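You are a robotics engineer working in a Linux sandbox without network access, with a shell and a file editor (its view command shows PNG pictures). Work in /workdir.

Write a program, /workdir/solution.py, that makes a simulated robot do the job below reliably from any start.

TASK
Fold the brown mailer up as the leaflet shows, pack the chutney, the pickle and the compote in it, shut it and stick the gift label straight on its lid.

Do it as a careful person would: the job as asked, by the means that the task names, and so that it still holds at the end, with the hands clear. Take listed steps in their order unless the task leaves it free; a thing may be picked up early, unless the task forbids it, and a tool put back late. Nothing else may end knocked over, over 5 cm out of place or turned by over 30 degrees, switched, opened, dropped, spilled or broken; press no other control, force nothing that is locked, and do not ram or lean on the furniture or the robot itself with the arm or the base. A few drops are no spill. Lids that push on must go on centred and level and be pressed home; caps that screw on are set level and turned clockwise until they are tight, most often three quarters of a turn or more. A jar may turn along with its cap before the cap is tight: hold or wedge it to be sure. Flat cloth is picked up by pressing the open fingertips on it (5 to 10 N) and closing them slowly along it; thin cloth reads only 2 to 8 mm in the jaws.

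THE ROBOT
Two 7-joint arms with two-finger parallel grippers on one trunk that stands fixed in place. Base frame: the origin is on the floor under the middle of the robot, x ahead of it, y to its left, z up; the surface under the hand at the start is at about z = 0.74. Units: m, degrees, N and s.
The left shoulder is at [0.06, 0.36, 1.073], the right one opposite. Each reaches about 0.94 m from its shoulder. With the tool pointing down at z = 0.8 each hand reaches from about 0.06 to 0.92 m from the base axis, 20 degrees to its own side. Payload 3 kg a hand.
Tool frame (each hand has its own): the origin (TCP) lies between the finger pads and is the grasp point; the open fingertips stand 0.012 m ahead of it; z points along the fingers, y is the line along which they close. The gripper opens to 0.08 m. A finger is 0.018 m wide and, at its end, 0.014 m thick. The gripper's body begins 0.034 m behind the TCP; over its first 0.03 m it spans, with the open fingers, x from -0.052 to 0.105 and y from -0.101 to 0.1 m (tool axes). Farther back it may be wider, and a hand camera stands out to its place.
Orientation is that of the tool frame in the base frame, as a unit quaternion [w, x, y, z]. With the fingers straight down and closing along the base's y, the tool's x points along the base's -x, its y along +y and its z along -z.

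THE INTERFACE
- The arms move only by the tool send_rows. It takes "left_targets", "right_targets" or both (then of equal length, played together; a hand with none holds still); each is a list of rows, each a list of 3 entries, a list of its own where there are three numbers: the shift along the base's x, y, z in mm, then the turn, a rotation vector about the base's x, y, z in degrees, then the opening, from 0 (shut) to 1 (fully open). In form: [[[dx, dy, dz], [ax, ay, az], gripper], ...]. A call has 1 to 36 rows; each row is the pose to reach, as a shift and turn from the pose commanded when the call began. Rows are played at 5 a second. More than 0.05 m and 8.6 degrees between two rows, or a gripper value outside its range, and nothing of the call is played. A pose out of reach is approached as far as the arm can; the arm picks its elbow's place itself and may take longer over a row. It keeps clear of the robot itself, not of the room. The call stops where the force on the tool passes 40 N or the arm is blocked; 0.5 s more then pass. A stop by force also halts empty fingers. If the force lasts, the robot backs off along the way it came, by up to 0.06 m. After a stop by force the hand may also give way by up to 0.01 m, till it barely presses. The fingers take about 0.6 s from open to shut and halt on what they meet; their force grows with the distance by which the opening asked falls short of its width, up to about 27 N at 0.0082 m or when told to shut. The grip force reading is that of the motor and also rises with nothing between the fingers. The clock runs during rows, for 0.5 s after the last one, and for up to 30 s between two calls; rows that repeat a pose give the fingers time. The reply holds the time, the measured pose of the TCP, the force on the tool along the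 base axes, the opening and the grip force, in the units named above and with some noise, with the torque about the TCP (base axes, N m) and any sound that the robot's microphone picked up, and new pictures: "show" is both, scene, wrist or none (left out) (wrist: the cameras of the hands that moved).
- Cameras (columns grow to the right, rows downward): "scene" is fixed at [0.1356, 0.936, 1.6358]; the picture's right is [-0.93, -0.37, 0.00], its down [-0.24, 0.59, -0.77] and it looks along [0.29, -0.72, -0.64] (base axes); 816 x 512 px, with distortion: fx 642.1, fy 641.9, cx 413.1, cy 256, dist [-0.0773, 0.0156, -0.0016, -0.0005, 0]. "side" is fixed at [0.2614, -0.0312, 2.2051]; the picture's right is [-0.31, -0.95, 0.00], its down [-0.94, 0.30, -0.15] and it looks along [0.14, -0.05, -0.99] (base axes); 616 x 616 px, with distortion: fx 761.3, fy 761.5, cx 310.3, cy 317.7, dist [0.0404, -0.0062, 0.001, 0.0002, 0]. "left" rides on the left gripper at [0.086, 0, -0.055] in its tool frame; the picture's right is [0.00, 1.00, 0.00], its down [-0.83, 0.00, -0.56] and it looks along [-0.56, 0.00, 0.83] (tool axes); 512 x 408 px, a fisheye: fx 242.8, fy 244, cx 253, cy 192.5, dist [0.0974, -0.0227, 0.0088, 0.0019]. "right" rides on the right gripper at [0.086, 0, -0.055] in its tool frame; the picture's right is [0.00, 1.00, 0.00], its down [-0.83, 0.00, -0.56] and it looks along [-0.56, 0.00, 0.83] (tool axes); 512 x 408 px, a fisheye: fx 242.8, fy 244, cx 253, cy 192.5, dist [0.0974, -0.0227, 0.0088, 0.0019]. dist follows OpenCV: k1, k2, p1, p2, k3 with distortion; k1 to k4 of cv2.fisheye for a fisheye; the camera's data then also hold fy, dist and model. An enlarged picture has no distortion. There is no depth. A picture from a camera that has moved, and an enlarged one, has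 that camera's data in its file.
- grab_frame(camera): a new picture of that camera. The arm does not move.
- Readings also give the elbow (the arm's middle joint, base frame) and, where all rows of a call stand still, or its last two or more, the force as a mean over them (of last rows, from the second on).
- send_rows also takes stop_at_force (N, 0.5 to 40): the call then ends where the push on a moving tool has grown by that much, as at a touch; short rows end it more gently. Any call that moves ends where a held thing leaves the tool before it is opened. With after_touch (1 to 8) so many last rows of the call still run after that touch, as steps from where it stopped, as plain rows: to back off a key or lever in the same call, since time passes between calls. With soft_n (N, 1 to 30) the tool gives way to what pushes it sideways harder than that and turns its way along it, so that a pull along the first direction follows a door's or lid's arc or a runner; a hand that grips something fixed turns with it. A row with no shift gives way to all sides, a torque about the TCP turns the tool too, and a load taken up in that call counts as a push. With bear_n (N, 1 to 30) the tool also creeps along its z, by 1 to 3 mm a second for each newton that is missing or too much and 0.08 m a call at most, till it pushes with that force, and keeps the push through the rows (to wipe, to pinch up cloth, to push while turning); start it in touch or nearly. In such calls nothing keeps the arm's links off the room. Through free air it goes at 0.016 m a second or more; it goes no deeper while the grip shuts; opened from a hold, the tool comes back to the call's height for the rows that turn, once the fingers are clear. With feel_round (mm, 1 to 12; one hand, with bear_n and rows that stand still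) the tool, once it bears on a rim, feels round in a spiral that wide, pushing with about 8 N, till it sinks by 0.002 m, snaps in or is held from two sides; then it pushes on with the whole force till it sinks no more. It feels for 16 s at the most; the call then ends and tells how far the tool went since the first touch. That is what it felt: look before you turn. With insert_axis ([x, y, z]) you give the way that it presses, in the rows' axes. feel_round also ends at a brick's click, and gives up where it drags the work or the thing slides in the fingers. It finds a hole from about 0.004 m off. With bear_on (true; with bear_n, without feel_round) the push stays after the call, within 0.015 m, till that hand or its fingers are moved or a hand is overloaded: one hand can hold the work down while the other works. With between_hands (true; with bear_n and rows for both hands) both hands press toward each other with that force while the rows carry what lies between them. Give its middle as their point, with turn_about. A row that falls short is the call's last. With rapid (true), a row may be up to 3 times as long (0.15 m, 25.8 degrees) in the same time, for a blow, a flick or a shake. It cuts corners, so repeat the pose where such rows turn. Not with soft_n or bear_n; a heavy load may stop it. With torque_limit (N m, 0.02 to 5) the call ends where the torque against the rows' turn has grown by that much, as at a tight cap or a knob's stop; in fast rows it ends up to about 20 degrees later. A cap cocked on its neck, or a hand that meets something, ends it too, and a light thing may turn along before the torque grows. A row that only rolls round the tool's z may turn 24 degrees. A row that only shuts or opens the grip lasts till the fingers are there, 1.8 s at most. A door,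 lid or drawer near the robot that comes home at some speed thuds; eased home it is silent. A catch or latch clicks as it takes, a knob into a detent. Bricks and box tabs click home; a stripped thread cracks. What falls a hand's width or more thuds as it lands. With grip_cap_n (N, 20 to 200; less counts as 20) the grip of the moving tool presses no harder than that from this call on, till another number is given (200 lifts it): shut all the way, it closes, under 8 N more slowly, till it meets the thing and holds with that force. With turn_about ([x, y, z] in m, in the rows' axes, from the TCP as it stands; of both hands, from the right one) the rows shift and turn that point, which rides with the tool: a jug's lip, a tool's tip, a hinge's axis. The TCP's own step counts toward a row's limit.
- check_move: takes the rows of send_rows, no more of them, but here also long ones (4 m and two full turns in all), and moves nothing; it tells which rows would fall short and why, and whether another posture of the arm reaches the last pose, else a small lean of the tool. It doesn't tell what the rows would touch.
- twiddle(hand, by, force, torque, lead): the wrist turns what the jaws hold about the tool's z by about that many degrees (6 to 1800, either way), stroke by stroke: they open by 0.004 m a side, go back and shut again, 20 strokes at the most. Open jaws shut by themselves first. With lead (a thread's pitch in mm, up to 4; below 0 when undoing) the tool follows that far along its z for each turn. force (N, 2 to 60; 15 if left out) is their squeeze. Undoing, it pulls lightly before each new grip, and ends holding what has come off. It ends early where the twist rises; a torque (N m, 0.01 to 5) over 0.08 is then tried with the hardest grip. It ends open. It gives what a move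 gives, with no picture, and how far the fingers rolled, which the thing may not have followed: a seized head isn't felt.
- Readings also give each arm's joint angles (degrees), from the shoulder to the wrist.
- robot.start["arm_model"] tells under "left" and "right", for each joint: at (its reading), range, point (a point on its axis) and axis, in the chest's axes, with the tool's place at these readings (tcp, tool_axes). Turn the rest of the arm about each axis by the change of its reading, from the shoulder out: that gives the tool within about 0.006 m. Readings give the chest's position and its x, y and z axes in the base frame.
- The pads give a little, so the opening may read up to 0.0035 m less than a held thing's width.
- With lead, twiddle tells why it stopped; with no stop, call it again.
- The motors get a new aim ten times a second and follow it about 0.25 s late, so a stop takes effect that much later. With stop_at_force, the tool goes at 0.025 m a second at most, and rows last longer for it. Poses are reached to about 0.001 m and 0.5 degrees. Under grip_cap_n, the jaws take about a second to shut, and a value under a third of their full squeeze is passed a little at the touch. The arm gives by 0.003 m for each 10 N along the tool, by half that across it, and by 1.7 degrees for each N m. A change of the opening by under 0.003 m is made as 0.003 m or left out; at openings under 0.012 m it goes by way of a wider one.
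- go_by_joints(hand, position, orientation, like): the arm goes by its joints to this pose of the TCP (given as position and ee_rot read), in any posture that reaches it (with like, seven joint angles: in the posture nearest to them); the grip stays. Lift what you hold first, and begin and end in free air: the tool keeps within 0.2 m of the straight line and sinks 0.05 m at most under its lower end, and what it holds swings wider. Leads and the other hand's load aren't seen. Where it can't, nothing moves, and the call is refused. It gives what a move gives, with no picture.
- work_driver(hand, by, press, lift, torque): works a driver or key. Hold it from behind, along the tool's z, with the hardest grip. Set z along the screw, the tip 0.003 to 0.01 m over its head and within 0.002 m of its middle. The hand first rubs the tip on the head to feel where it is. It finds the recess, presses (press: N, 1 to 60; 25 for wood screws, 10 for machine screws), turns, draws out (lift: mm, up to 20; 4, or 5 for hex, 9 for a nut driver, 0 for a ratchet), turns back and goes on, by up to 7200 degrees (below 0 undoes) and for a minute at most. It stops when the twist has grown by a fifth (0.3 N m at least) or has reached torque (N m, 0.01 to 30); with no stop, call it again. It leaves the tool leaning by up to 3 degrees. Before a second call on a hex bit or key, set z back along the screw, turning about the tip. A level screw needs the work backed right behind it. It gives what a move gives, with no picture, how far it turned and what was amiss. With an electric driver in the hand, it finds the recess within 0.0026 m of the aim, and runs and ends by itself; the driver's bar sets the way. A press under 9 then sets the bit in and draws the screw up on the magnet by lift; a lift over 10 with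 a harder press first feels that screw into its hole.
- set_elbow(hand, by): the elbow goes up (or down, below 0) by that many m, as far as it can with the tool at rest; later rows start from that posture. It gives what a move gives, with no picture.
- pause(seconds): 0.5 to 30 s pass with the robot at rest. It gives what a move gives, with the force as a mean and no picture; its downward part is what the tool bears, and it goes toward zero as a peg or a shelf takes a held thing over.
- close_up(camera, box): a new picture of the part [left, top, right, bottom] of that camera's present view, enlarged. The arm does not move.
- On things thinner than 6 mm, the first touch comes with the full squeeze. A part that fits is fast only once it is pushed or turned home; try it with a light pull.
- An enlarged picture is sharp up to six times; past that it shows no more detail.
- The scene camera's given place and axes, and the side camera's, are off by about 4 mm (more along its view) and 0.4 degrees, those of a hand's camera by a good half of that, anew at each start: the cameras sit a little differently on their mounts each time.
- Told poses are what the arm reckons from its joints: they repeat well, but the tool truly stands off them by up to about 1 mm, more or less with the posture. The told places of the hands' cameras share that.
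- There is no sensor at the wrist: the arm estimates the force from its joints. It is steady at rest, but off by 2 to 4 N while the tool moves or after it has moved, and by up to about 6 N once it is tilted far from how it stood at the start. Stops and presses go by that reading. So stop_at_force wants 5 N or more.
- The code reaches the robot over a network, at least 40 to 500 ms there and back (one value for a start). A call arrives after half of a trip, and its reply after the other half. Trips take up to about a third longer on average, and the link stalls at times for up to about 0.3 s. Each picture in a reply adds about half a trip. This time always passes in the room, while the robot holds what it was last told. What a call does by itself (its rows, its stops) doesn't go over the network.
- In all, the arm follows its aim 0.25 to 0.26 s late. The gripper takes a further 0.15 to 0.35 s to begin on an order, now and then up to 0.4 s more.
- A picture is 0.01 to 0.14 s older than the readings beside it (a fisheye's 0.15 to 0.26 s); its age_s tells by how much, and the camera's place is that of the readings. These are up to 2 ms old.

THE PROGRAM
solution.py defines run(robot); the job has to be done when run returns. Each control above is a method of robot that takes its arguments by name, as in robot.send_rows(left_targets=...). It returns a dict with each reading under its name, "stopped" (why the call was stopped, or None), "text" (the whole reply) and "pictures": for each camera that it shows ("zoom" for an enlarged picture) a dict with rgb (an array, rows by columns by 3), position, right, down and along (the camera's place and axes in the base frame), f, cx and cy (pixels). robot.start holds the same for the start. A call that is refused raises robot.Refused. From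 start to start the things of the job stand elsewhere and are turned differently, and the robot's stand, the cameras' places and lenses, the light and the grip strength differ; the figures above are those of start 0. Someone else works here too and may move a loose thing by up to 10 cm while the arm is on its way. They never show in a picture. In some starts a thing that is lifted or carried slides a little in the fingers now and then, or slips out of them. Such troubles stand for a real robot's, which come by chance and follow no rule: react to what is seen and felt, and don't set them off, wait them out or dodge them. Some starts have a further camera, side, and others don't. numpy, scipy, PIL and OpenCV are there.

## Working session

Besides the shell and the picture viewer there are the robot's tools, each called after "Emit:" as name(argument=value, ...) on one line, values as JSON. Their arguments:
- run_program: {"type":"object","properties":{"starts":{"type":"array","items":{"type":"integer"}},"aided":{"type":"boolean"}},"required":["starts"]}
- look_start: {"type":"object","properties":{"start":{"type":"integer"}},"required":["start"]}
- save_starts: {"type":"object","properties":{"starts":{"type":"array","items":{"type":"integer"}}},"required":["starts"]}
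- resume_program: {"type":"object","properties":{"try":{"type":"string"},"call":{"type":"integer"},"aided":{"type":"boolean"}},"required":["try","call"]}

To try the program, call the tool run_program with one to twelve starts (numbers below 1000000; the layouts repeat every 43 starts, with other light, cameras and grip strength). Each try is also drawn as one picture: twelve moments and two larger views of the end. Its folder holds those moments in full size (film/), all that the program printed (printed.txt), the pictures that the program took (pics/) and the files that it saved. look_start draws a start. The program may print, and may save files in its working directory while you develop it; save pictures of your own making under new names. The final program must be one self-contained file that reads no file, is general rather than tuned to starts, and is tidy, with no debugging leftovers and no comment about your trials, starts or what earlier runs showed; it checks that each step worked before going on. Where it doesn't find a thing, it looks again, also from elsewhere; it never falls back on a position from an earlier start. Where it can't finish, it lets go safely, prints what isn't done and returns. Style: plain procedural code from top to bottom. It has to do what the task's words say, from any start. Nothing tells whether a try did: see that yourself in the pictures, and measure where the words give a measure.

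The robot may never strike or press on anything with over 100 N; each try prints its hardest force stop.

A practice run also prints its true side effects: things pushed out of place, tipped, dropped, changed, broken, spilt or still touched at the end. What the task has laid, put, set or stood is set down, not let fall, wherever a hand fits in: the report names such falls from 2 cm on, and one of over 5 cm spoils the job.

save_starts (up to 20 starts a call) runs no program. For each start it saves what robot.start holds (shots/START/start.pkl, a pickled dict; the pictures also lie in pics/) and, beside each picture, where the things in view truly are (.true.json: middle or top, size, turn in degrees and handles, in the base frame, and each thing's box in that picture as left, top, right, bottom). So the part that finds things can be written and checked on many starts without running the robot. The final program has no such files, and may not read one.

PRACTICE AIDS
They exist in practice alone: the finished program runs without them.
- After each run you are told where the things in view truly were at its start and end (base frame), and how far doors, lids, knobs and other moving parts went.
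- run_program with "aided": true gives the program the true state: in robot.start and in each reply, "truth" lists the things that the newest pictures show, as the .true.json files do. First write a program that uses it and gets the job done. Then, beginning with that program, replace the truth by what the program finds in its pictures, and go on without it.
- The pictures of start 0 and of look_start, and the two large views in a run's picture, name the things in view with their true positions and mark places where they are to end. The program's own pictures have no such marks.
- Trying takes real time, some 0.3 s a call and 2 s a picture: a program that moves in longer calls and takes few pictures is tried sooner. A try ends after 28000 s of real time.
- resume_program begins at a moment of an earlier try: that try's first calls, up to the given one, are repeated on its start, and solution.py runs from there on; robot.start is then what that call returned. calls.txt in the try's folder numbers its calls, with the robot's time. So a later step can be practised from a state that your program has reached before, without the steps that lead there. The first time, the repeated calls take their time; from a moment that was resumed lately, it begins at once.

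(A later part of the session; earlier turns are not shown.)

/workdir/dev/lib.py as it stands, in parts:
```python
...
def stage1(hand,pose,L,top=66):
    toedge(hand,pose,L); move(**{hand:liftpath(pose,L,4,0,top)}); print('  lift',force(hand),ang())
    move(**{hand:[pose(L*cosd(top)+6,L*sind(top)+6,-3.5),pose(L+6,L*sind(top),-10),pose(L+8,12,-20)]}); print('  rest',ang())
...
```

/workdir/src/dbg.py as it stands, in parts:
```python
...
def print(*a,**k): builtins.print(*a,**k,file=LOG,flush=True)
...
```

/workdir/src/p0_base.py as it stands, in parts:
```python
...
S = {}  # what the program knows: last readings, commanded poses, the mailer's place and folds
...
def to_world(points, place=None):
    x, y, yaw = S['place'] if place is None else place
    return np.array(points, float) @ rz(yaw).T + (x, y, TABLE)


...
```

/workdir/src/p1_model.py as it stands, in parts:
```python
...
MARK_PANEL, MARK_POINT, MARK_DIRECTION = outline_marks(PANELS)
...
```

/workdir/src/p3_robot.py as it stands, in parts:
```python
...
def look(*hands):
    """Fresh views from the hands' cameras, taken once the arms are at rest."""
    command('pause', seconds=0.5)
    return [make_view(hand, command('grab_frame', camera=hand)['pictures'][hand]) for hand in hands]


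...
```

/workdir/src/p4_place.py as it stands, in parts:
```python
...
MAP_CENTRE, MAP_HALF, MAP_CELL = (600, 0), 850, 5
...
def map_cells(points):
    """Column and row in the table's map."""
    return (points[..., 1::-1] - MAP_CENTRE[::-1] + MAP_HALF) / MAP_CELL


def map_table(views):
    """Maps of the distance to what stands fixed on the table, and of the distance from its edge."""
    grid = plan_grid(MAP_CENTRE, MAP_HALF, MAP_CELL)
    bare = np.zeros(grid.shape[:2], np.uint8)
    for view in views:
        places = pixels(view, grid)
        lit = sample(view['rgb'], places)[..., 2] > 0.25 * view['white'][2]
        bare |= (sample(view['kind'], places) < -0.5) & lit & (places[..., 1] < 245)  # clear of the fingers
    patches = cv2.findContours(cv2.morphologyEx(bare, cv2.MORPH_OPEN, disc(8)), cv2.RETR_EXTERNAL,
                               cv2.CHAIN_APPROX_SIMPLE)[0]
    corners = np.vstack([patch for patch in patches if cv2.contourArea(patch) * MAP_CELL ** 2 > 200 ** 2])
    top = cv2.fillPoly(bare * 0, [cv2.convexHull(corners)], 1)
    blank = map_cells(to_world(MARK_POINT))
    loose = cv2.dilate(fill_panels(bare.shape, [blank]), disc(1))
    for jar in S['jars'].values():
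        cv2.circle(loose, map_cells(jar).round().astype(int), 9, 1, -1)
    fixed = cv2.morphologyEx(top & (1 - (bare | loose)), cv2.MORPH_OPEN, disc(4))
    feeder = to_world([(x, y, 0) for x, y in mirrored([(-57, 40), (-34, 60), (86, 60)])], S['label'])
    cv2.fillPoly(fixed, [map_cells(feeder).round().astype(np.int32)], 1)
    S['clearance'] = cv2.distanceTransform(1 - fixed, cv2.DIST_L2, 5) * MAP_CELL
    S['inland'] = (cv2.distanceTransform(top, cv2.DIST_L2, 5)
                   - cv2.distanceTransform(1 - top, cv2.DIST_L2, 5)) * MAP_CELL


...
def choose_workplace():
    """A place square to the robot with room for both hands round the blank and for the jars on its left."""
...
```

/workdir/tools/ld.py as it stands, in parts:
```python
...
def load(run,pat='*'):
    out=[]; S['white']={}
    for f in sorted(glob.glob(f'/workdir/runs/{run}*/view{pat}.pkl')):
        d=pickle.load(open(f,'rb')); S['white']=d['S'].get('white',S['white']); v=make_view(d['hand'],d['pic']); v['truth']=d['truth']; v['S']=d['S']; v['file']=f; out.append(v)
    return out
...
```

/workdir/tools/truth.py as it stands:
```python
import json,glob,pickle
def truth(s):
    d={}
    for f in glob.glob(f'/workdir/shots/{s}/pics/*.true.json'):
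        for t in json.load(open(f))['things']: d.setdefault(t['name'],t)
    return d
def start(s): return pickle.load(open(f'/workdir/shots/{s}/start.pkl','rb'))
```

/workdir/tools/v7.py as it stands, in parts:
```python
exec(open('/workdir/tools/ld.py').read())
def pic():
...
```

```bash
cd /workdir; cat tools/off.py; cat tools/ld.py; sed -n '/^def jar/,$p' dev/fold.py; for e in 24 26 27 29 30; do echo "## e$e"; cat dev/e$e.py; done
```

```text
import pickle,sys
exec(open('/workdir/dev/lib.py').read()); exec(open('/workdir/dev/fold.py').read())
st=pickle.load(open('/workdir/shots/12/start.pkl','rb'))
S['model']=st['arm_model']; S['chest']=(np.array(st['chest position'])*1000,np.array(st['chest axes']).T)
import sys,time,glob,pickle; sys.path.insert(0,'/workdir/tools')
from truth import truth,start
for f in sorted(glob.glob('/workdir/src/p[0-9]*.py')): exec(open(f).read())
OFFLINE=1; _mv=make_view
exec(open('/workdir/src/dbg.py').read()); make_view=_mv
def load(run,pat='*'):
    out=[]; S['white']={}
    for f in sorted(glob.glob(f'/workdir/runs/{run}*/view{pat}.pkl')):
        d=pickle.load(open(f,'rb')); S['white']=d['S'].get('white',S['white']); v=make_view(d['hand'],d['pic']); v['truth']=d['truth']; v['S']=d['S']; v['file']=f; out.append(v)
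    return out
def restore(v):
    import copy; S.update(copy.deepcopy(v['S'])); D['truth']=v['truth']
def draw(v,scale=2,place=None,folds=None):
    im=cv2.resize((v['rgb']-4).clip(0,255).astype(np.uint8)[:,:,::-1],None,fx=scale,fy=scale,interpolation=cv2.INTER_CUBIC)
    place=S['place'] if place is None else place; folds=folds or S['folds']
    for u in model_mask(v,place,folds)[1][2]: cv2.circle(im,tuple(((u+.5)*scale-.5).round().astype(int).tolist()),0,(0,0,255),-1)
    for u in find_edges(v,place,folds,4)[3]: cv2.circle(im,tuple(((u+.5)*scale-.5).round().astype(int).tolist()),1,(0,255,0),-1)
    return im
def jar(n,x,y):
    c=np.array(S['jars'][n]['centre'])*1000; R=S['B']@DOWN
    b=S['B'].T@(c-S['c']); via=[W((-30,290,120),DOWN,80),W((b[0],max(290,b[1]),120),DOWN,80)]
    move(left=via+[W((b[0],b[1],120),DOWN,80),(V(c[0],c[1],740+42),R,80)],v=220); f0=force('left'); move(left=(S['left'][0],R,0),hold=3); print(n,S['last']['left_opening'],S['last']['left_grasp_force'])
    up('left',90); call('pause',seconds=1); print(force('left')-f0)
    move(left=[(p,R,0) for p,R,g in via[::-1]]+[W((x,y,120),DOWN,0),W((x,y,40),DOWN,0)]); f0=force('left')
    r=move(left=[W((x,y,32),DOWN,0)],v=30); print(where('left'),force('left')-f0)
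    move(left=(*S['left'][:2],60),hold=3); move(left=W((x,y,62),DOWN,60))
def jarsat():
    call('grab_frame',camera='side'); t=things()
    print({n:((S['B'].T@(np.array(t[n]['centre'])*1000-S['c'])).round(0).tolist(),t[n].get('tilt')) for n in ('chutney','pickle','compote') if n in t},ang())
def pack():
    jar('chutney',4,0)
    move(left=[W((-42,0,62),DOWN,24),W((-42,0,30),DOWN,24)]); move(left=[W((0,0,30),DOWN,24)],v=60); print(force('left')); move(left=[W((-10,0,32),DOWN,24),W((-10,0,120),DOWN,80)])
    jar('pickle',-24,30)
    move(left=[W((-24,-18,62),DOWN,0),W((-24,-18,30),DOWN,0)],v=100); move(left=[W((-24,17,30),DOWN,0)],v=60); print(force('left')); move(left=[W((-24,8,32),DOWN,0),W((-24,8,120),DOWN,80)])
    jar('compote',-24,-33); up('left',60)
def lid():
    t=things(); g=lambda n: t.get('brown mailer '+n,{}).get('now')
    return f"lid {g('lid')} tuck {g('tuck flap')} wings {g('left lid wing')} {g('right lid wing')} box {ang().split(']')[0]}"
def sidepose(h,x,y,z,g,outer=False):
    """hand level, from its own side; (x,y) is the front finger's tip corner"""
    sg=SG[h]; return W((x,sg*y,z),rx(-sg*90)@rz(90*sg)@DOWN,g,(0,sg*(g/2+(14 if outer else 0)),12))
def toppose(h,x,z,g,lean=0,outer=False,y=0):
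    sg=SG[h]; return W((x,sg*y,z),ry(lean)@rz(-90)@DOWN,g,(0,-(g/2+(14 if outer else 0)),12))
def clawat(h,lam,tau,rho,lean,extra=0):
    """front finger on the tuck, back finger on the lid; lean is taken with the lid upright"""
    a=V(-rho*sind(tau)+1.5*cosd(tau),130+rho*cosd(tau)+1.5*sind(tau)); g=(1.5-a[0])/cosd(lean)
    q=V(66.5+a[0]*cosd(lam)-a[1]*sind(lam),70.5+a[0]*sind(lam)+a[1]*cosd(lam))
    return toppose(h,*q,g,lean-lam)
def wing(h):
    def at(a,r,g,outer): return sidepose(h,66.5-r*sind(a)+1.5*cosd(a),97+r*cosd(a)+1.5*sind(a),155,g,outer)
    posture(h,10,sidepose(h,95,260,230,S[h][2],True))
    move(**{h:[sidepose(h,95,200,155,60,True),sidepose(h,95,142,155,60,True)]}); print(joints(h))
    move(**{h:[at(a,47,60,True) for a in range(0,91,15)]},v=80); print('half',force(h),lid())
    move(**{h:[at(a,r,g,False) for a,r,g in ((100,35,60),(115,37,55),(130,38,48),(145,38,38),(160,38,26),(170,38,14))]+[sidepose(h,66.5,59,155,0)]},v=80,hold=3); print('flat',force(h),S['last'][h+'_opening'],lid())
def unwing(h):
    move(**{h:[sidepose(h,66.5-g/2,59,155,g) for g in (30,60)]},hold=1); move(**{h:[sidepose(h,36,200,155,60),sidepose(h,36,260,230,60)]}); print('wing rest',lid())
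def tuckin(h,lean=50,top=118):
    def at(a,r,g,outer): return toppose(h,66.5-r*sind(a)+1.5*cosd(a),200.5+r*cosd(a)+1.5*sind(a),g,lean,outer)
    move(**{h:[toppose(h,110,310,70,lean,True),toppose(h,90,245,70,lean,True)]}); print(joints(h))
    move(**{h:[at(a,45,70,True) for a in (0,15,30,45)]+[at(a,38,70,False) for a in (55,70,85,100,top)]},v=80); print('tuck',force(h),lid())
    g=(38*sind(top)+1.5-1.5*cosd(top))/cosd(lean); move(**{h:at(top,38,g,False)},hold=2); print('claw',g,force(h),lid())
def zoomw(tag,cam,p,half):
    zoom(tag,cam,S['B'].T@(np.array(p,float)-S['c']),half)
def labelframe():
    l=things()['gift label']; return np.array(l['centre'])*1000, rz(l['yaw']+90)
def lab():
    l=things().get('gift label'); return l and {k:v for k,v in l.items() if k not in('name','box')}
def labelbox():
    l=things().get('gift label')
    return l and f"{S['B'].T@(np.array(l['centre'])*1000-S['c'])} yaw {l['yaw']+90-S['yaw']:.1f} tilt {l['tilt']} z {np.array(l['foot_top_z'])*1000-740}"
def laypose(x,y,h,g,p=32):
    return W((x,y,69.5+h),ry(p-90)@rz(-90)@DOWN,g,(0,-g/2,12))
## e24
def run(robot):
    init(robot); up('left'); clearview(); boxtruth(); t=dict(things()); call('grab_frame',camera='scene'); t.update(things())
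    print(ang()); zoom('a','scene',(0,0,80),200); zoom('a','side',(0,0,80),200)
    S['jars']=t
    pack()
    clearview(); jarsat(); zoom('a','side',(0,0,80),200)
## e26
def run(robot):
    init(robot); call('grab_frame',camera='side'); boxtruth(); zoom('a','side',(66,0,170),140); print(lid())
    go('left',toppose('left',66.5-35,235,70),z=310); move(left=toppose('left',66.5,235,0),hold=3); f0=force('left'); move(left=toppose('left',66.5,231,0),v=20); print('hold',force('left')-f0,lid())
    wing('right'); f0=force('right'); move(right=sidepose('right',66.5,59,151,0),v=20); print(force('right')-f0)
    pic('a','side')
    move(left=toppose('left',66.5-25,235,50),hold=2); up('left',80); move(left=toppose('left',66.5-25,315,50,y=260)); zoom('a','side',(66,0,170),140)
    wing('left'); unwing('left')
    posture('left',30,toppose('left',110,310,60,50,True,y=200)); tuckin('left'); unwing('right'); zoom('a','side',(0,0,100),140)
    for i in range(6):
        turnabout('left',(66.5,0,70.5),(0,-1,0),11,2); print(force('left'),lid(),joints('left'))
    zoom('a','right',(0,0,100),140); pic('b','scene')
## e27
def run(robot):
    init(robot); call('grab_frame',camera='side'); boxtruth(); zoom('a','side',(66,0,170),140); print(lid())
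    posture('left',30,toppose('left',110,310,60,50,True,y=200)); tuckin('left'); unwing('right'); zoom('a','right',(0,0,100),140)
    move(left=[clawat('left',a,118,38,50) for a in np.linspace(0,55,8)]); print(force('left'),lid(),joints('left'))
    for a in (60,65,70):
        move(left=clawat('left',a,118,38,50),v=60); print(force('left'),lid(),joints('left'))
    zoom('a','right',(0,0,100),140)
    b=where('left',(0,S['left'][2]/2,12)); s=np.hypot(b[0]-66.5,b[2]-70.5); print('s',s)
    def back(a,s,lean,g): return W((66.5-s*sind(a)+1.5*cosd(a),0,70.5+s*cosd(a)+1.5*sind(a)),ry(lean)@rz(-90)@DOWN,g,(0,g/2,12))
    for a,ds,lean,g in ((72,3,-18,70),(76,8,-12,80),(82,12,-6,80),(87,16,0,80),(90,16,0,80),(92,16,0,80),(94,16,0,80)):
        r=move(left=back(a,s+ds,lean,g),v=60,hold=1); print(a,force('left'),lid())
        if r['stopped']: break
    zoom('a','right',(0,0,100),140)
    up('left',60); print(lid()); call('pause',seconds=10); print(lid()); zoom('a','right',(0,0,100),140)
## e29
def run(robot):
    init(robot); move(left=(V(400,420,1100),DOWN,80)); posture('right',30,(V(400,-200,1050),DOWN,80)); call('grab_frame',camera='side'); boxtruth(); c,L=labelframe(); print(lab())
    def at(x,z,g,p=32):
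        R=L@ry(p-90)@rz(-90)@DOWN; return c+L@V(x,0,z)-R@V(0,0,12),R,g
    posture('right',10,at(-100,90,80)); move(right=[at(-85,10,30),at(-70,0,30),at(-43,0,30)],v=100); print(force('right'),joints('right'),lab())
    zoomw('a','scene',c,120)
    move(right=at(-43,0,0),hold=5); print(S['last']['right_opening'],force('right'),lab()); zoomw('b','scene',c,120)
    for x,z in ((-42,15),(-38,35),(-30,60),(-30,100),(-30,140)):
        move(right=at(x,z,0),v=60); print(x,z,force('right'),lab())
        if z in(35,100,140): zoomw('c','scene',c+V(0,0,z/2),140)
    pic('d','right')
## e30
def run(robot):
    init(robot); call('grab_frame',camera='side'); boxtruth(); y=0
    move(right=[laypose(-16,y,140,0),laypose(-16,y,85,0)]); print(joints('right')); call('grab_frame',camera='right'); print(labelbox())
    for x,h in ((-15.6,70),(-16.5,64),(-27,50),(-33.5,35),(-38,22),(-40,15)):
        move(right=laypose(x,y,h,0),v=50); print(x,h,force('right'),labelbox())
    pic('a','right'); zoom('a','side',(0,0,70),130)
    move(right=laypose(-40,y,15,14),hold=4); print('open',force('right'),labelbox()); pic('b','right')
    for x in (-46,-54,-62,-75,-100):
        move(right=laypose(x,y,15,14),v=30); print(x,force('right'),labelbox())
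    pic('c','right'); move(right=laypose(-110,y,100,14)); posture('right',30,(V(400,-400,1050),DOWN,14)); zoom('c','side',(0,0,70),130); print(labelbox(),lid())
```

```bash
cd /workdir; cat tools/truth.py; python3 - <<'E'
import sys; sys.path.insert(0,'tools')
from truth import *
import numpy as np
t=truth(0); print(list(t.keys()) if isinstance(t,dict) else [x['name'] for x in t])
for k in t:
    if 'mailer' not in k: print(k,{a:b for a,b in t[k].items() if a not in('box','name')})
for s in (0,1,2,3,16,20,41): 
    st=start(s); print(s,st['chest position'],np.round(st['arm_model']['left']['point'][1],3),np.round(st['arm_model']['right']['point'][1],3))
print(start(0)['arm_model']['left']['range'])
E
ls runs | tail -20
```

```text
import json,glob,pickle
def truth(s):
    d={}
    for f in glob.glob(f'/workdir/shots/{s}/pics/*.true.json'):
        for t in json.load(open(f))['things']: d.setdefault(t['name'],t)
    return d
def start(s): return pickle.load(open(f'/workdir/shots/{s}/start.pkl','rb'))
['brown mailer', 'chutney', 'brown mailer inside', 'pickle', 'compote', 'gift label', 'brown mailer right lid wing', 'brown mailer lid', 'brown mailer right back ear', 'brown mailer left inner wall', 'brown mailer back wall', 'brown mailer left wall top', 'brown mailer tuck flap', 'label feeder', 'brown mailer left outer wall', 'brown mailer right outer wall']
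chutney {'centre': [0.441, 0.29, 0.762], 'size': [0.052, 0.052, 0.045], 'yaw': -128.0, 'tilt': 0, 'foot_top_z': [0.74, 0.785]}
pickle {'centre': [0.624, 0.074, 0.762], 'size': [0.052, 0.052, 0.045], 'yaw': 168.0, 'tilt': 0, 'foot_top_z': [0.74, 0.785]}
compote {'centre': [0.386, 0.162, 0.762], 'size': [0.052, 0.052, 0.045], 'yaw': -153.0, 'tilt': 0, 'foot_top_z': [0.74, 0.785]}
gift label {'centre': [0.458, -0.481, 0.815], 'size': [0.076, 0.114, 0.0], 'yaw': -94.0, 'tilt': 0, 'foot_top_z': [0.814, 0.816]}
label feeder {'centre': [0.484, -0.483, 0.777], 'size': [0.12, 0.118, 0.075], 'yaw': -94.0, 'tilt': 0, 'foot_top_z': [0.74, 0.815]}
0 [-0.0, 0.0, 1.0731] [0.06 0.36 0.  ] [ 0.06 -0.36  0.  ]
1 [-0.0001, 0.0, 1.0729] [0.06 0.36 0.  ] [ 0.06 -0.36  0.  ]
2 [0.0001, 0.0001, 1.0729] [0.06 0.36 0.  ] [ 0.06 -0.36  0.  ]
3 [0.0001, 0.0, 1.073] [0.06 0.36 0.  ] [ 0.06 -0.36  0.  ]
16 [0.0001, 0.0, 1.0729] [0.06 0.36 0.  ] [ 0.06 -0.36  0.  ]
20 [0.0001, 0.0, 1.0732] [0.06 0.36 0.  ] [ 0.06 -0.36  0.  ]
41 [0.0001, -0.0001, 1.0728] [0.06 0.36 0.  ] [ 0.06 -0.36  0.  ]
[[-164.0, 164.0], [-99.0, 99.0], [-164.0, 164.0], [6.0, 174.0], [-164.0, 164.0], [-33.0, 179.0], [-209.0, 119.0]]
058_start12
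059_start12
060_start12
061_start12
062_start12
063_start12
064_start12
065_start12
066_start12
067_start12
068_start12
069_start16
069_start20
069_start35
069_start41
070_start35
070_start41
071_start16
071_start20
071_start41
```

```bash
cd /workdir; cat tools/cam.py | head -40; cat > tools/v8.py <<'E'
import sys; sys.path.insert(0,'/workdir/tools')
from cam import *; from truth import *
import cv2, numpy as np
tiles=[]
for s in range(43):
    st=start(s); p=st['pictures']['scene']
    xs=np.arange(1.10,0.15,-0.005); ys=np.arange(0.65,-0.65,-0.005)
    X,Y=np.meshgrid(xs,ys,indexing='ij'); P=np.stack([X,Y,0*X+0.74],-1).reshape(-1,3)
    R=np.array([p['right'],p['down'],p['along']]); q=(P-p['position'])@R.T
    uv=cv2.projectPoints(q,np.zeros(3),np.zeros(3),np.array([[p['f'],0,p['cx']],[0,p.get('fy',p['f']),p['cy']],[0,0,1]]),np.array(p['dist']))[0].reshape(len(xs),len(ys),2).astype(np.float32)
    im=cv2.remap(p['rgb'][:,:,::-1],uv[...,0],uv[...,1],cv2.INTER_LINEAR)
    for x,c in ((0.8,(0,0,255)),(0.4,(255,0,0))): cv2.line(im,(0,int((1.1-x)/.005)),(260,int((1.1-x)/.005)),c,1)
    cv2.line(im,(130,0),(130,190),(0,255,0),1)
    cv2.putText(im,str(s),(3,15),0,.5,(0,0,255),2); tiles.append(im)
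tiles+=[tiles[0]*0]*(48-43)
im=np.vstack([np.hstack(tiles[i:i+6]) for i in range(0,48,6)]); cv2.imwrite('/workdir/view/out.png',im); print(im.shape)
E
python3 tools/v8.py
```

```text
import numpy as np, cv2
def project(cam, pts):
    pts=np.asarray(pts,float); d=pts-np.asarray(cam['position'])
    x=d@np.asarray(cam['right']); y=d@np.asarray(cam['down']); z=d@np.asarray(cam['along'])
    k=cam.get('dist'); fy=cam.get('fy',cam['f'])
    if cam.get('model')=='fisheye':
        r=np.hypot(x,y); t=np.arctan2(r,z); t2=t*t
        s=t*(1+t2*(k[0]+t2*(k[1]+t2*(k[2]+t2*k[3]))))/np.maximum(r,1e-9)
        u,v=x*s,y*s
    else:
        u,v=x/z,y/z
        if k is not None:
            r2=u*u+v*v; g=1+r2*(k[0]+r2*(k[1]+r2*k[4]))
            u,v=u*g+2*k[2]*u*v+k[3]*(r2+2*u*u), v*g+k[2]*(r2+2*v*v)+2*k[3]*u*v
    return np.stack([cam['cx']+cam['f']*u, cam['cy']+fy*v],-1)
def ortho(cam, c, yaw, xr, yr, z, res):
    xs=np.arange(xr[1],xr[0],-res); ys=np.arange(yr[1],yr[0],-res)
    X,Y=np.meshgrid(xs,ys,indexing='ij'); a=np.radians(yaw)
    P=np.stack([c[0]+X*np.cos(a)-Y*np.sin(a), c[1]+X*np.sin(a)+Y*np.cos(a), np.full_like(X,z)],-1)
    uv=project(cam,P).astype(np.float32)
    return cv2.remap(cam['rgb'],uv[...,0],uv[...,1],cv2.INTER_CUBIC)
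(1520, 1560, 3)
```

View /workdir/view/out.png

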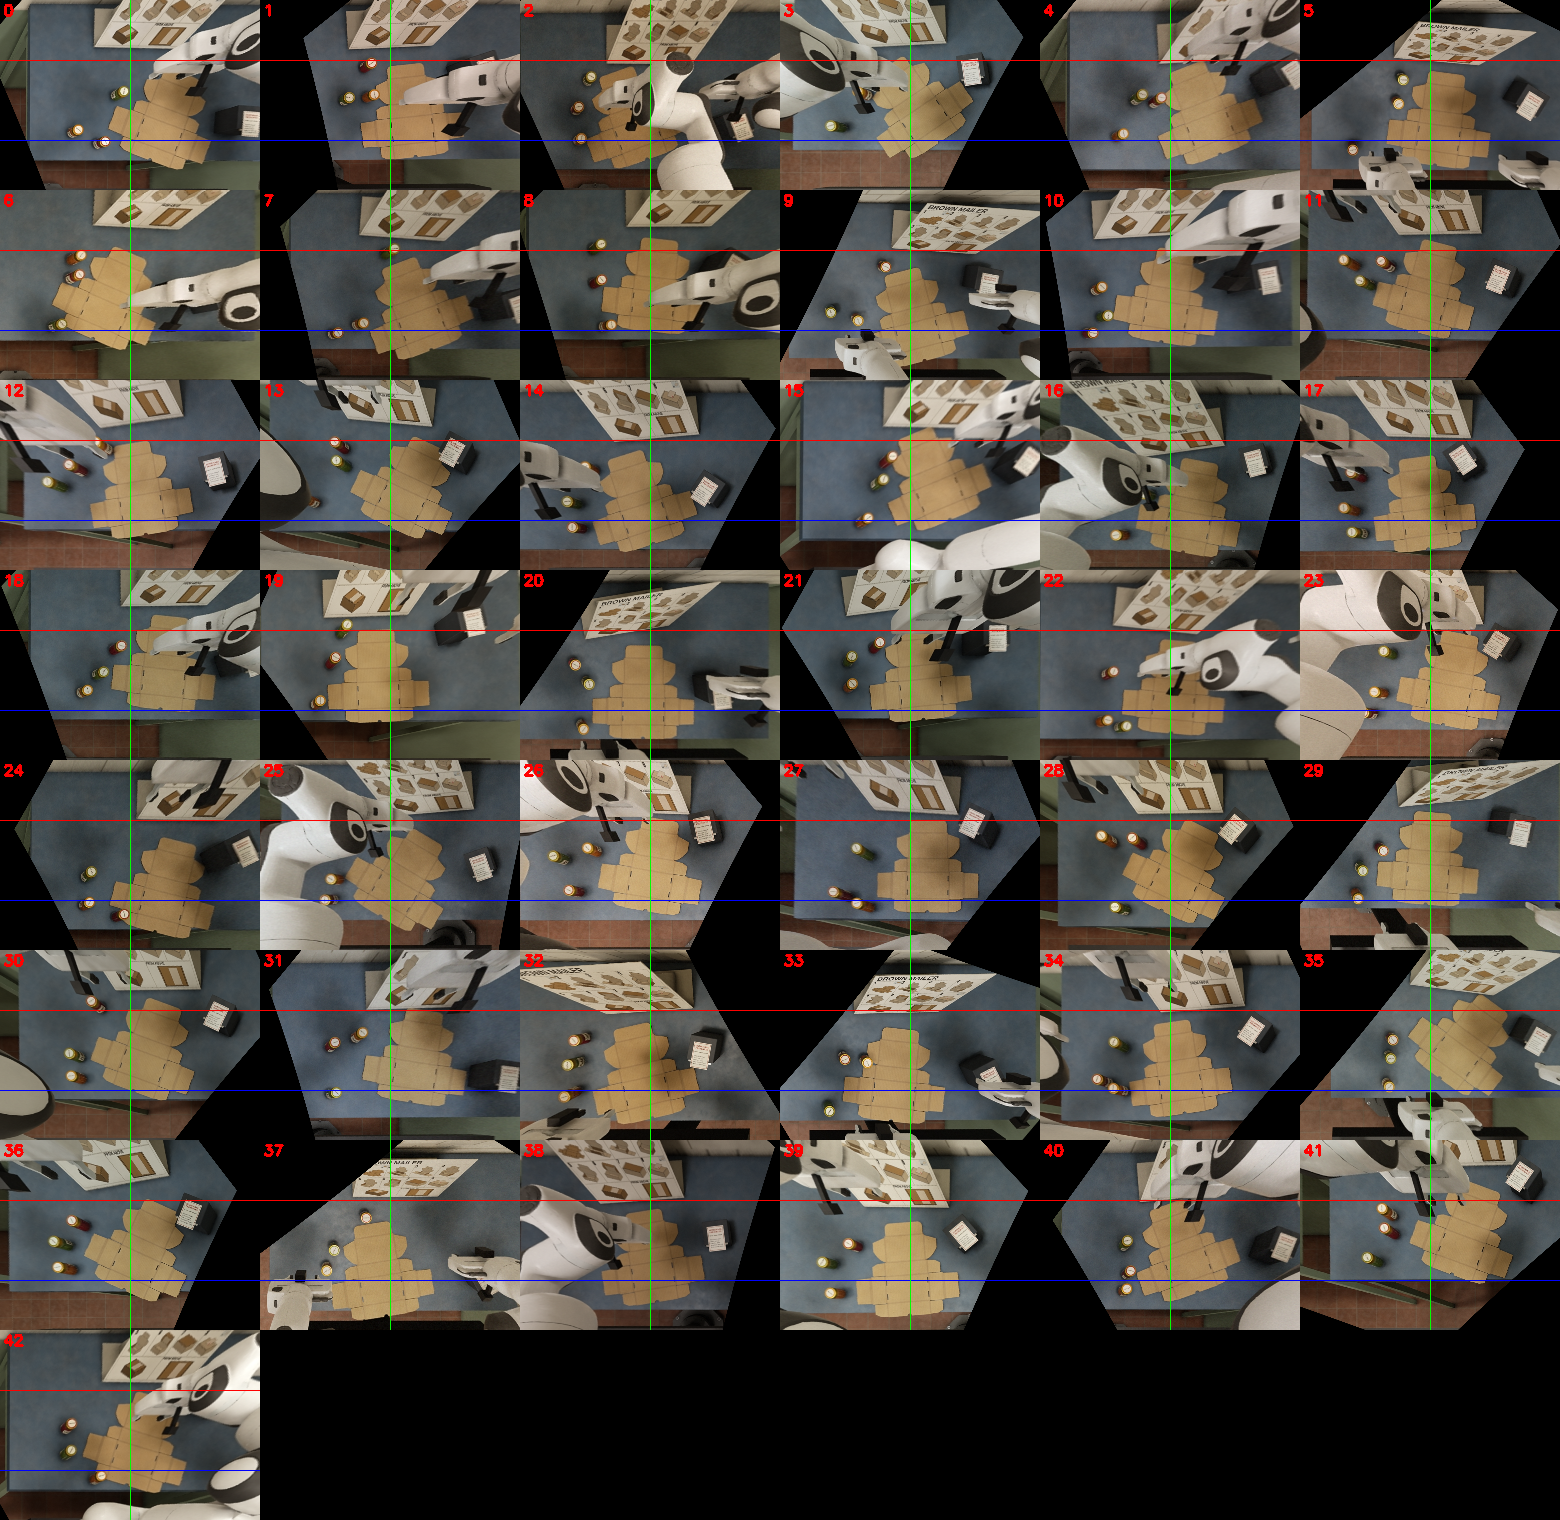

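```bash
cd /workdir
cat > tools/v9.py <<'E'
exec(open('/workdir/tools/ld.py').read())
tiles=[]
for r in sys.argv[1:]:
    d=pickle.load(open(glob.glob(f'/workdir/runs/{r}*/stage1.pkl')[0],'rb')); S.update(d['S'])
    im=np.dstack([(S['inland']>0)*120,(S['inland']>0)*120,(S['clearance']==0)*255]).astype(np.uint8)
    g=choose_workplace.__wrapped__() if hasattr(choose_workplace,'__wrapped__') else CW()
    for pl,c in((S['place'],(255,255,255)),(g,(0,255,0))):
        for u in map_cells(to_world(MARK_POINT,pl)): cv2.circle(im,tuple(u.round().astype(int).tolist()),0,c,-1)
    for j in S['jars'].values(): cv2.circle(im,tuple(map_cells(j).round().astype(int).tolist()),5,(0,255,255),1)
    col=S['inland'][:,170]; print_=builtins.print; print_(r,g,'edge',MAP_CENTRE[0]-MAP_HALF+5*np.argmax(col>0))
    im=im[::-1,::-1][50:260,30:310].copy(); cv2.putText(im,r,(3,15),0,.5,(255,255,255),1); tiles.append(im)
while len(tiles)%4: tiles.append(tiles[0]*0)
cv2.imwrite('/workdir/view/out.png',np.vstack([np.hstack(tiles[i:i+4]) for i in range(0,len(tiles),4)]))
E
sed -i "s/^OFFLINE=1; _mv=make_view/OFFLINE=1; _mv=make_view; CW=choose_workplace/" tools/ld.py
python3 tools/v9.py 071_start16 071_start20 071_start41 070_start35; cat src/p2_vision.py
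```

```text
071_start16 [ 400. -120.    0.] edge 255
071_start20 [410. 200.   0.] edge 255
071_start41 [490.   0.   0.] edge 405
# ---------------------------------------------------------------- seeing the mailer

def make_view(hand, picture):
    """A hand camera's picture with its pixels sorted into card (+1), table (-1) and the rest (0)."""
    rgb = picture['rgb'].astype(np.float32) + 4
    shell = rgb[385:400, 200:300].mean((0, 1))  # the hand's white shell gives the camera's colour cast
    white = S['white'].setdefault(hand, shell)
    red, green, blue = np.log(cv2.GaussianBlur(rgb, (0, 0), 0.8) / white).transpose(2, 0, 1)
    warmth, yellowness = red - blue, 2 * green - red - blue
    kind = ((warmth > 0.22) & (yellowness > 0)).astype(np.float32) - (warmth < -0.12)
    return {'hand': hand, 'rgb': rgb, 'white': white, 'warmth': warmth, 'kind': kind, 'lens': picture,
            'at': np.array(picture['position']) * 1000,
            'axes': np.array([picture['right'], picture['down'], picture['along']]).T}


def pixels(view, points, mount=None):
    """Fisheye projection; `mount` is the camera's shift and turn off its told place."""
    mount = S['mount'][view['hand']] if mount is None else mount
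    lens = view['lens']
    x, y, z = np.moveaxis(((points - view['at']) @ view['axes'] - mount[:3]) @ turn(mount[3:]), -1, 0)
    radius = np.hypot(x, y) + 1e-9
    angle = np.minimum(np.arctan2(radius, z), 1.7)
    scale = angle * np.polyval([*lens['dist'][::-1], 1], angle ** 2) / radius
    return np.stack([lens['cx'] + lens['f'] * x * scale, lens['cy'] + lens['fy'] * y * scale], -1)


def sample(image, places, outside=0):
    places = places.astype(np.float32)
    return cv2.remap(image, places[..., 0], places[..., 1], cv2.INTER_LINEAR, borderValue=(outside,) * 3)


def fill_panels(shape, outlines):
    """Mask of the panels, given the projected marks of one or more of their faces."""
    mask = np.zeros(shape, np.uint8)
    for outline in outlines:
        for number in range(len(PANELS)):
            cv2.fillPoly(mask, [np.round(outline[MARK_PANEL == number] * 16).astype(np.int32)], 1, shift=4)
    return mask


def model_mask(view, place, folds):
    faces = [pixels(view, folded(MARK_POINT + (0, 0, z), MARK_PANEL, place, folds)) for z in (0, 1.5, 3)]
    return fill_panels(view['kind'].shape, faces), faces


def find_edges(view, place, folds, reach):
    """Match the model's silhouette with card-to-table edges within `reach` pixels of it.

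    Gives the blank's points, their panels, the edge normals, the pixels found, and how many
    silhouette points lay in clear view.
    """
    mask, (lower, middle, upper) = model_mask(view, place, folds)
    ahead = pixels(view, folded(MARK_POINT + MARK_DIRECTION + (0, 0, 1.5), MARK_PANEL, place, folds)) - middle
    normal = ahead[:, ::-1] * (1, -1) / (np.linalg.norm(ahead, axis=1, keepdims=True) + 1e-9)
    normal = np.vstack([normal, -normal])
    mark = np.tile(np.arange(len(middle)), 2)
    on_top = ((upper - lower)[mark] * normal).sum(1) > 0
    start = np.where(on_top[:, None], upper[mark], lower[mark])

    def profile(image, offsets, outside=0):
        return sample(image, start[:, None] + normal[:, None] * offsets[..., None], outside)

    free = profile(mask.astype(np.float32), vec(2, 3.5, 5), 1).max(1) < 0.3
    mark, on_top, start, normal = mark[free], on_top[free], start[free], normal[free]
    if len(mark) == 0:
        return np.zeros((0, 3)), mark, normal, start, 0
    offsets = np.arange(-reach, reach + 0.1, 0.5)
    inside, outside = (profile(view['kind'], offsets + d) for d in (-2.5, 2.5))
    drop = profile(view['warmth'], offsets - 1) - profile(view['warmth'], offsets + 1)
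    score = np.where((inside > 0.7) & (outside < -0.7), drop * (1 - 0.3 * abs(offsets) / reach), 0)
    rough = offsets[score.argmax(1)]
    # The table's share of each pixel, which the card's shading doesn't change, gives the edge finely.
    colours = profile(view['rgb'], rough[:, None] + np.arange(-3.75, 4, 0.5), 1)
    red, blue = colours[..., 0], colours[..., 2]
    table = blue - red * (blue[:, :3].sum(1) / red[:, :3].sum(1))[:, None]
    share = table[:, 3:-3] / np.maximum(table[:, -3:].mean(1, keepdims=True), 1)
    found = start + normal * (rough + 2.5 - 0.5 * share.clip(-0.2, 1.2).sum(1))[:, None]
    good = score.max(1) > 0.12
    in_view = (abs(profile(view['kind'], vec(-3, 3))) > 0.7).all(1)
    points = MARK_POINT[mark] + np.outer(on_top, (0, 0, 3))
    return points[good], MARK_PANEL[mark][good], normal[good], found[good], in_view.sum()


def fit_mailer(views, slack, calibrate=False):
    """Fit the mailer's place, the folds named in `slack` (name: spread) and maybe the camera mounts.

    Gives the place, the folds, the mounts, the number of edge points that agree and their share.
    """
    names = list(slack)
    first = np.r_[S['place'], [S['folds'][name] for name in names], np.zeros(12 * calibrate)]
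    spread = np.r_[20, 20, 8, list(slack.values()), ([2.5] * 3 + [0.3] * 3) * 2 * calibrate]

    def unpack(values):
        mounts = dict(zip(HANDS, values[-12:].reshape(2, 6))) if calibrate else S['mount']
        return values[:3], {**S['folds'], **dict(zip(names, values[3:]))}, mounts

    def misses(values):
        place, folds, mounts = unpack(values)
        return np.concatenate([((pixels(view, folded(points, panel, place, folds), mounts[view['hand']]) - found)
                                * normal).sum(1) for view, (points, panel, normal, found, _) in zip(views, edges)])

    values = first.copy()
    for reach in (12, 7, 4, 3):
        place, folds, S['mount'] = unpack(values.copy())
        edges = [find_edges(view, place, folds, reach) for view in views]
        for softness in (reach / 2, reach / 4, reach / 5):
            miss = misses(values)
            slope = np.array([misses(values + step) - miss for step in np.eye(len(values)) * 0.01]).T / 0.01
            weight = 0.3 / (1 + (miss / softness) ** 2) ** 2
            values = values - np.linalg.solve(slope.T * weight @ slope + np.diag(spread ** -2.0),
                                              slope.T @ (weight * miss) + (values - first) / spread ** 2)
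    agree = (abs(misses(values)) < 1.5).sum()
    return (*unpack(values), agree, agree / max(sum(edge[4] for edge in edges), 1))


def scan_fold(views, name):
    """The angle of one fold at which the model covers most card and least table."""
    def cover(angle):
        return sum((model_mask(view, S['place'], {**S['folds'], name: angle})[0] * view['kind']).sum()
                   for view in views) - 0.5 * abs(angle - S['folds'][name])

    return max(np.r_[S['folds'][name], 0:126:9], key=cover)


def plan_grid(centre, half, cell):
    """World points of a square grid on the table; rows run along x and columns along y."""
    steps = np.arange(-half, half + 1e-6, cell)
    x, y = np.meshgrid(centre[0] + steps, centre[1] + steps, indexing='ij')
    return np.stack([x, y, np.full_like(x, TABLE)], -1)


def search_mailer(views, reach, swing):
    """The place within `reach` mm and `swing` degrees where the mailer's shadow on the table fits best."""
    cell, half = 4, 440
    x, y, yaw = S['place']
    grid = plan_grid((x, y), half + reach, cell)
    seen = [sample(view['kind'], pixels(view, grid)) for view in views]
    best = (-np.inf,)
    for trial in yaw + np.arange(-swing, swing + 1, 3):
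        marks = folded(MARK_POINT, MARK_PANEL, (x, y, trial), S['folds'])
        score = 0
        for view, image in zip(views, seen):
            height = view['at'][2] - TABLE
            stretch = height / np.maximum(view['at'][2] - marks[:, 2:], 0.3 * height)
            shadow = view['at'][:2] + (marks - view['at'])[:, :2] * stretch - (x, y)
            mask = fill_panels((2 * half // cell + 1,) * 2, [(shadow[:, ::-1] + half) / cell]).astype(np.float32)
            score = score + cv2.matchTemplate(image, mask - cv2.blur(mask, (11, 11)), cv2.TM_CCORR)
        row, column = np.unravel_index(score.argmax(), score.shape)
        best = max(best, (score.max(), x + row * cell - reach, y + column * cell - reach, trial))
    return vec(*best[1:])

Traceback (most recent call last):
  File "/workdir/tools/v9.py", line 4, in <module>
    d=pickle.load(open(glob.glob(f'/workdir/runs/{r}*/stage1.pkl')[0],'rb')); S.update(d['S'])
                       ~~~~~~~~~~~~~~~~~~~~~~~~~~~~~~~~~~~~~~~~~~~^^^
IndexError: list index out of range
```

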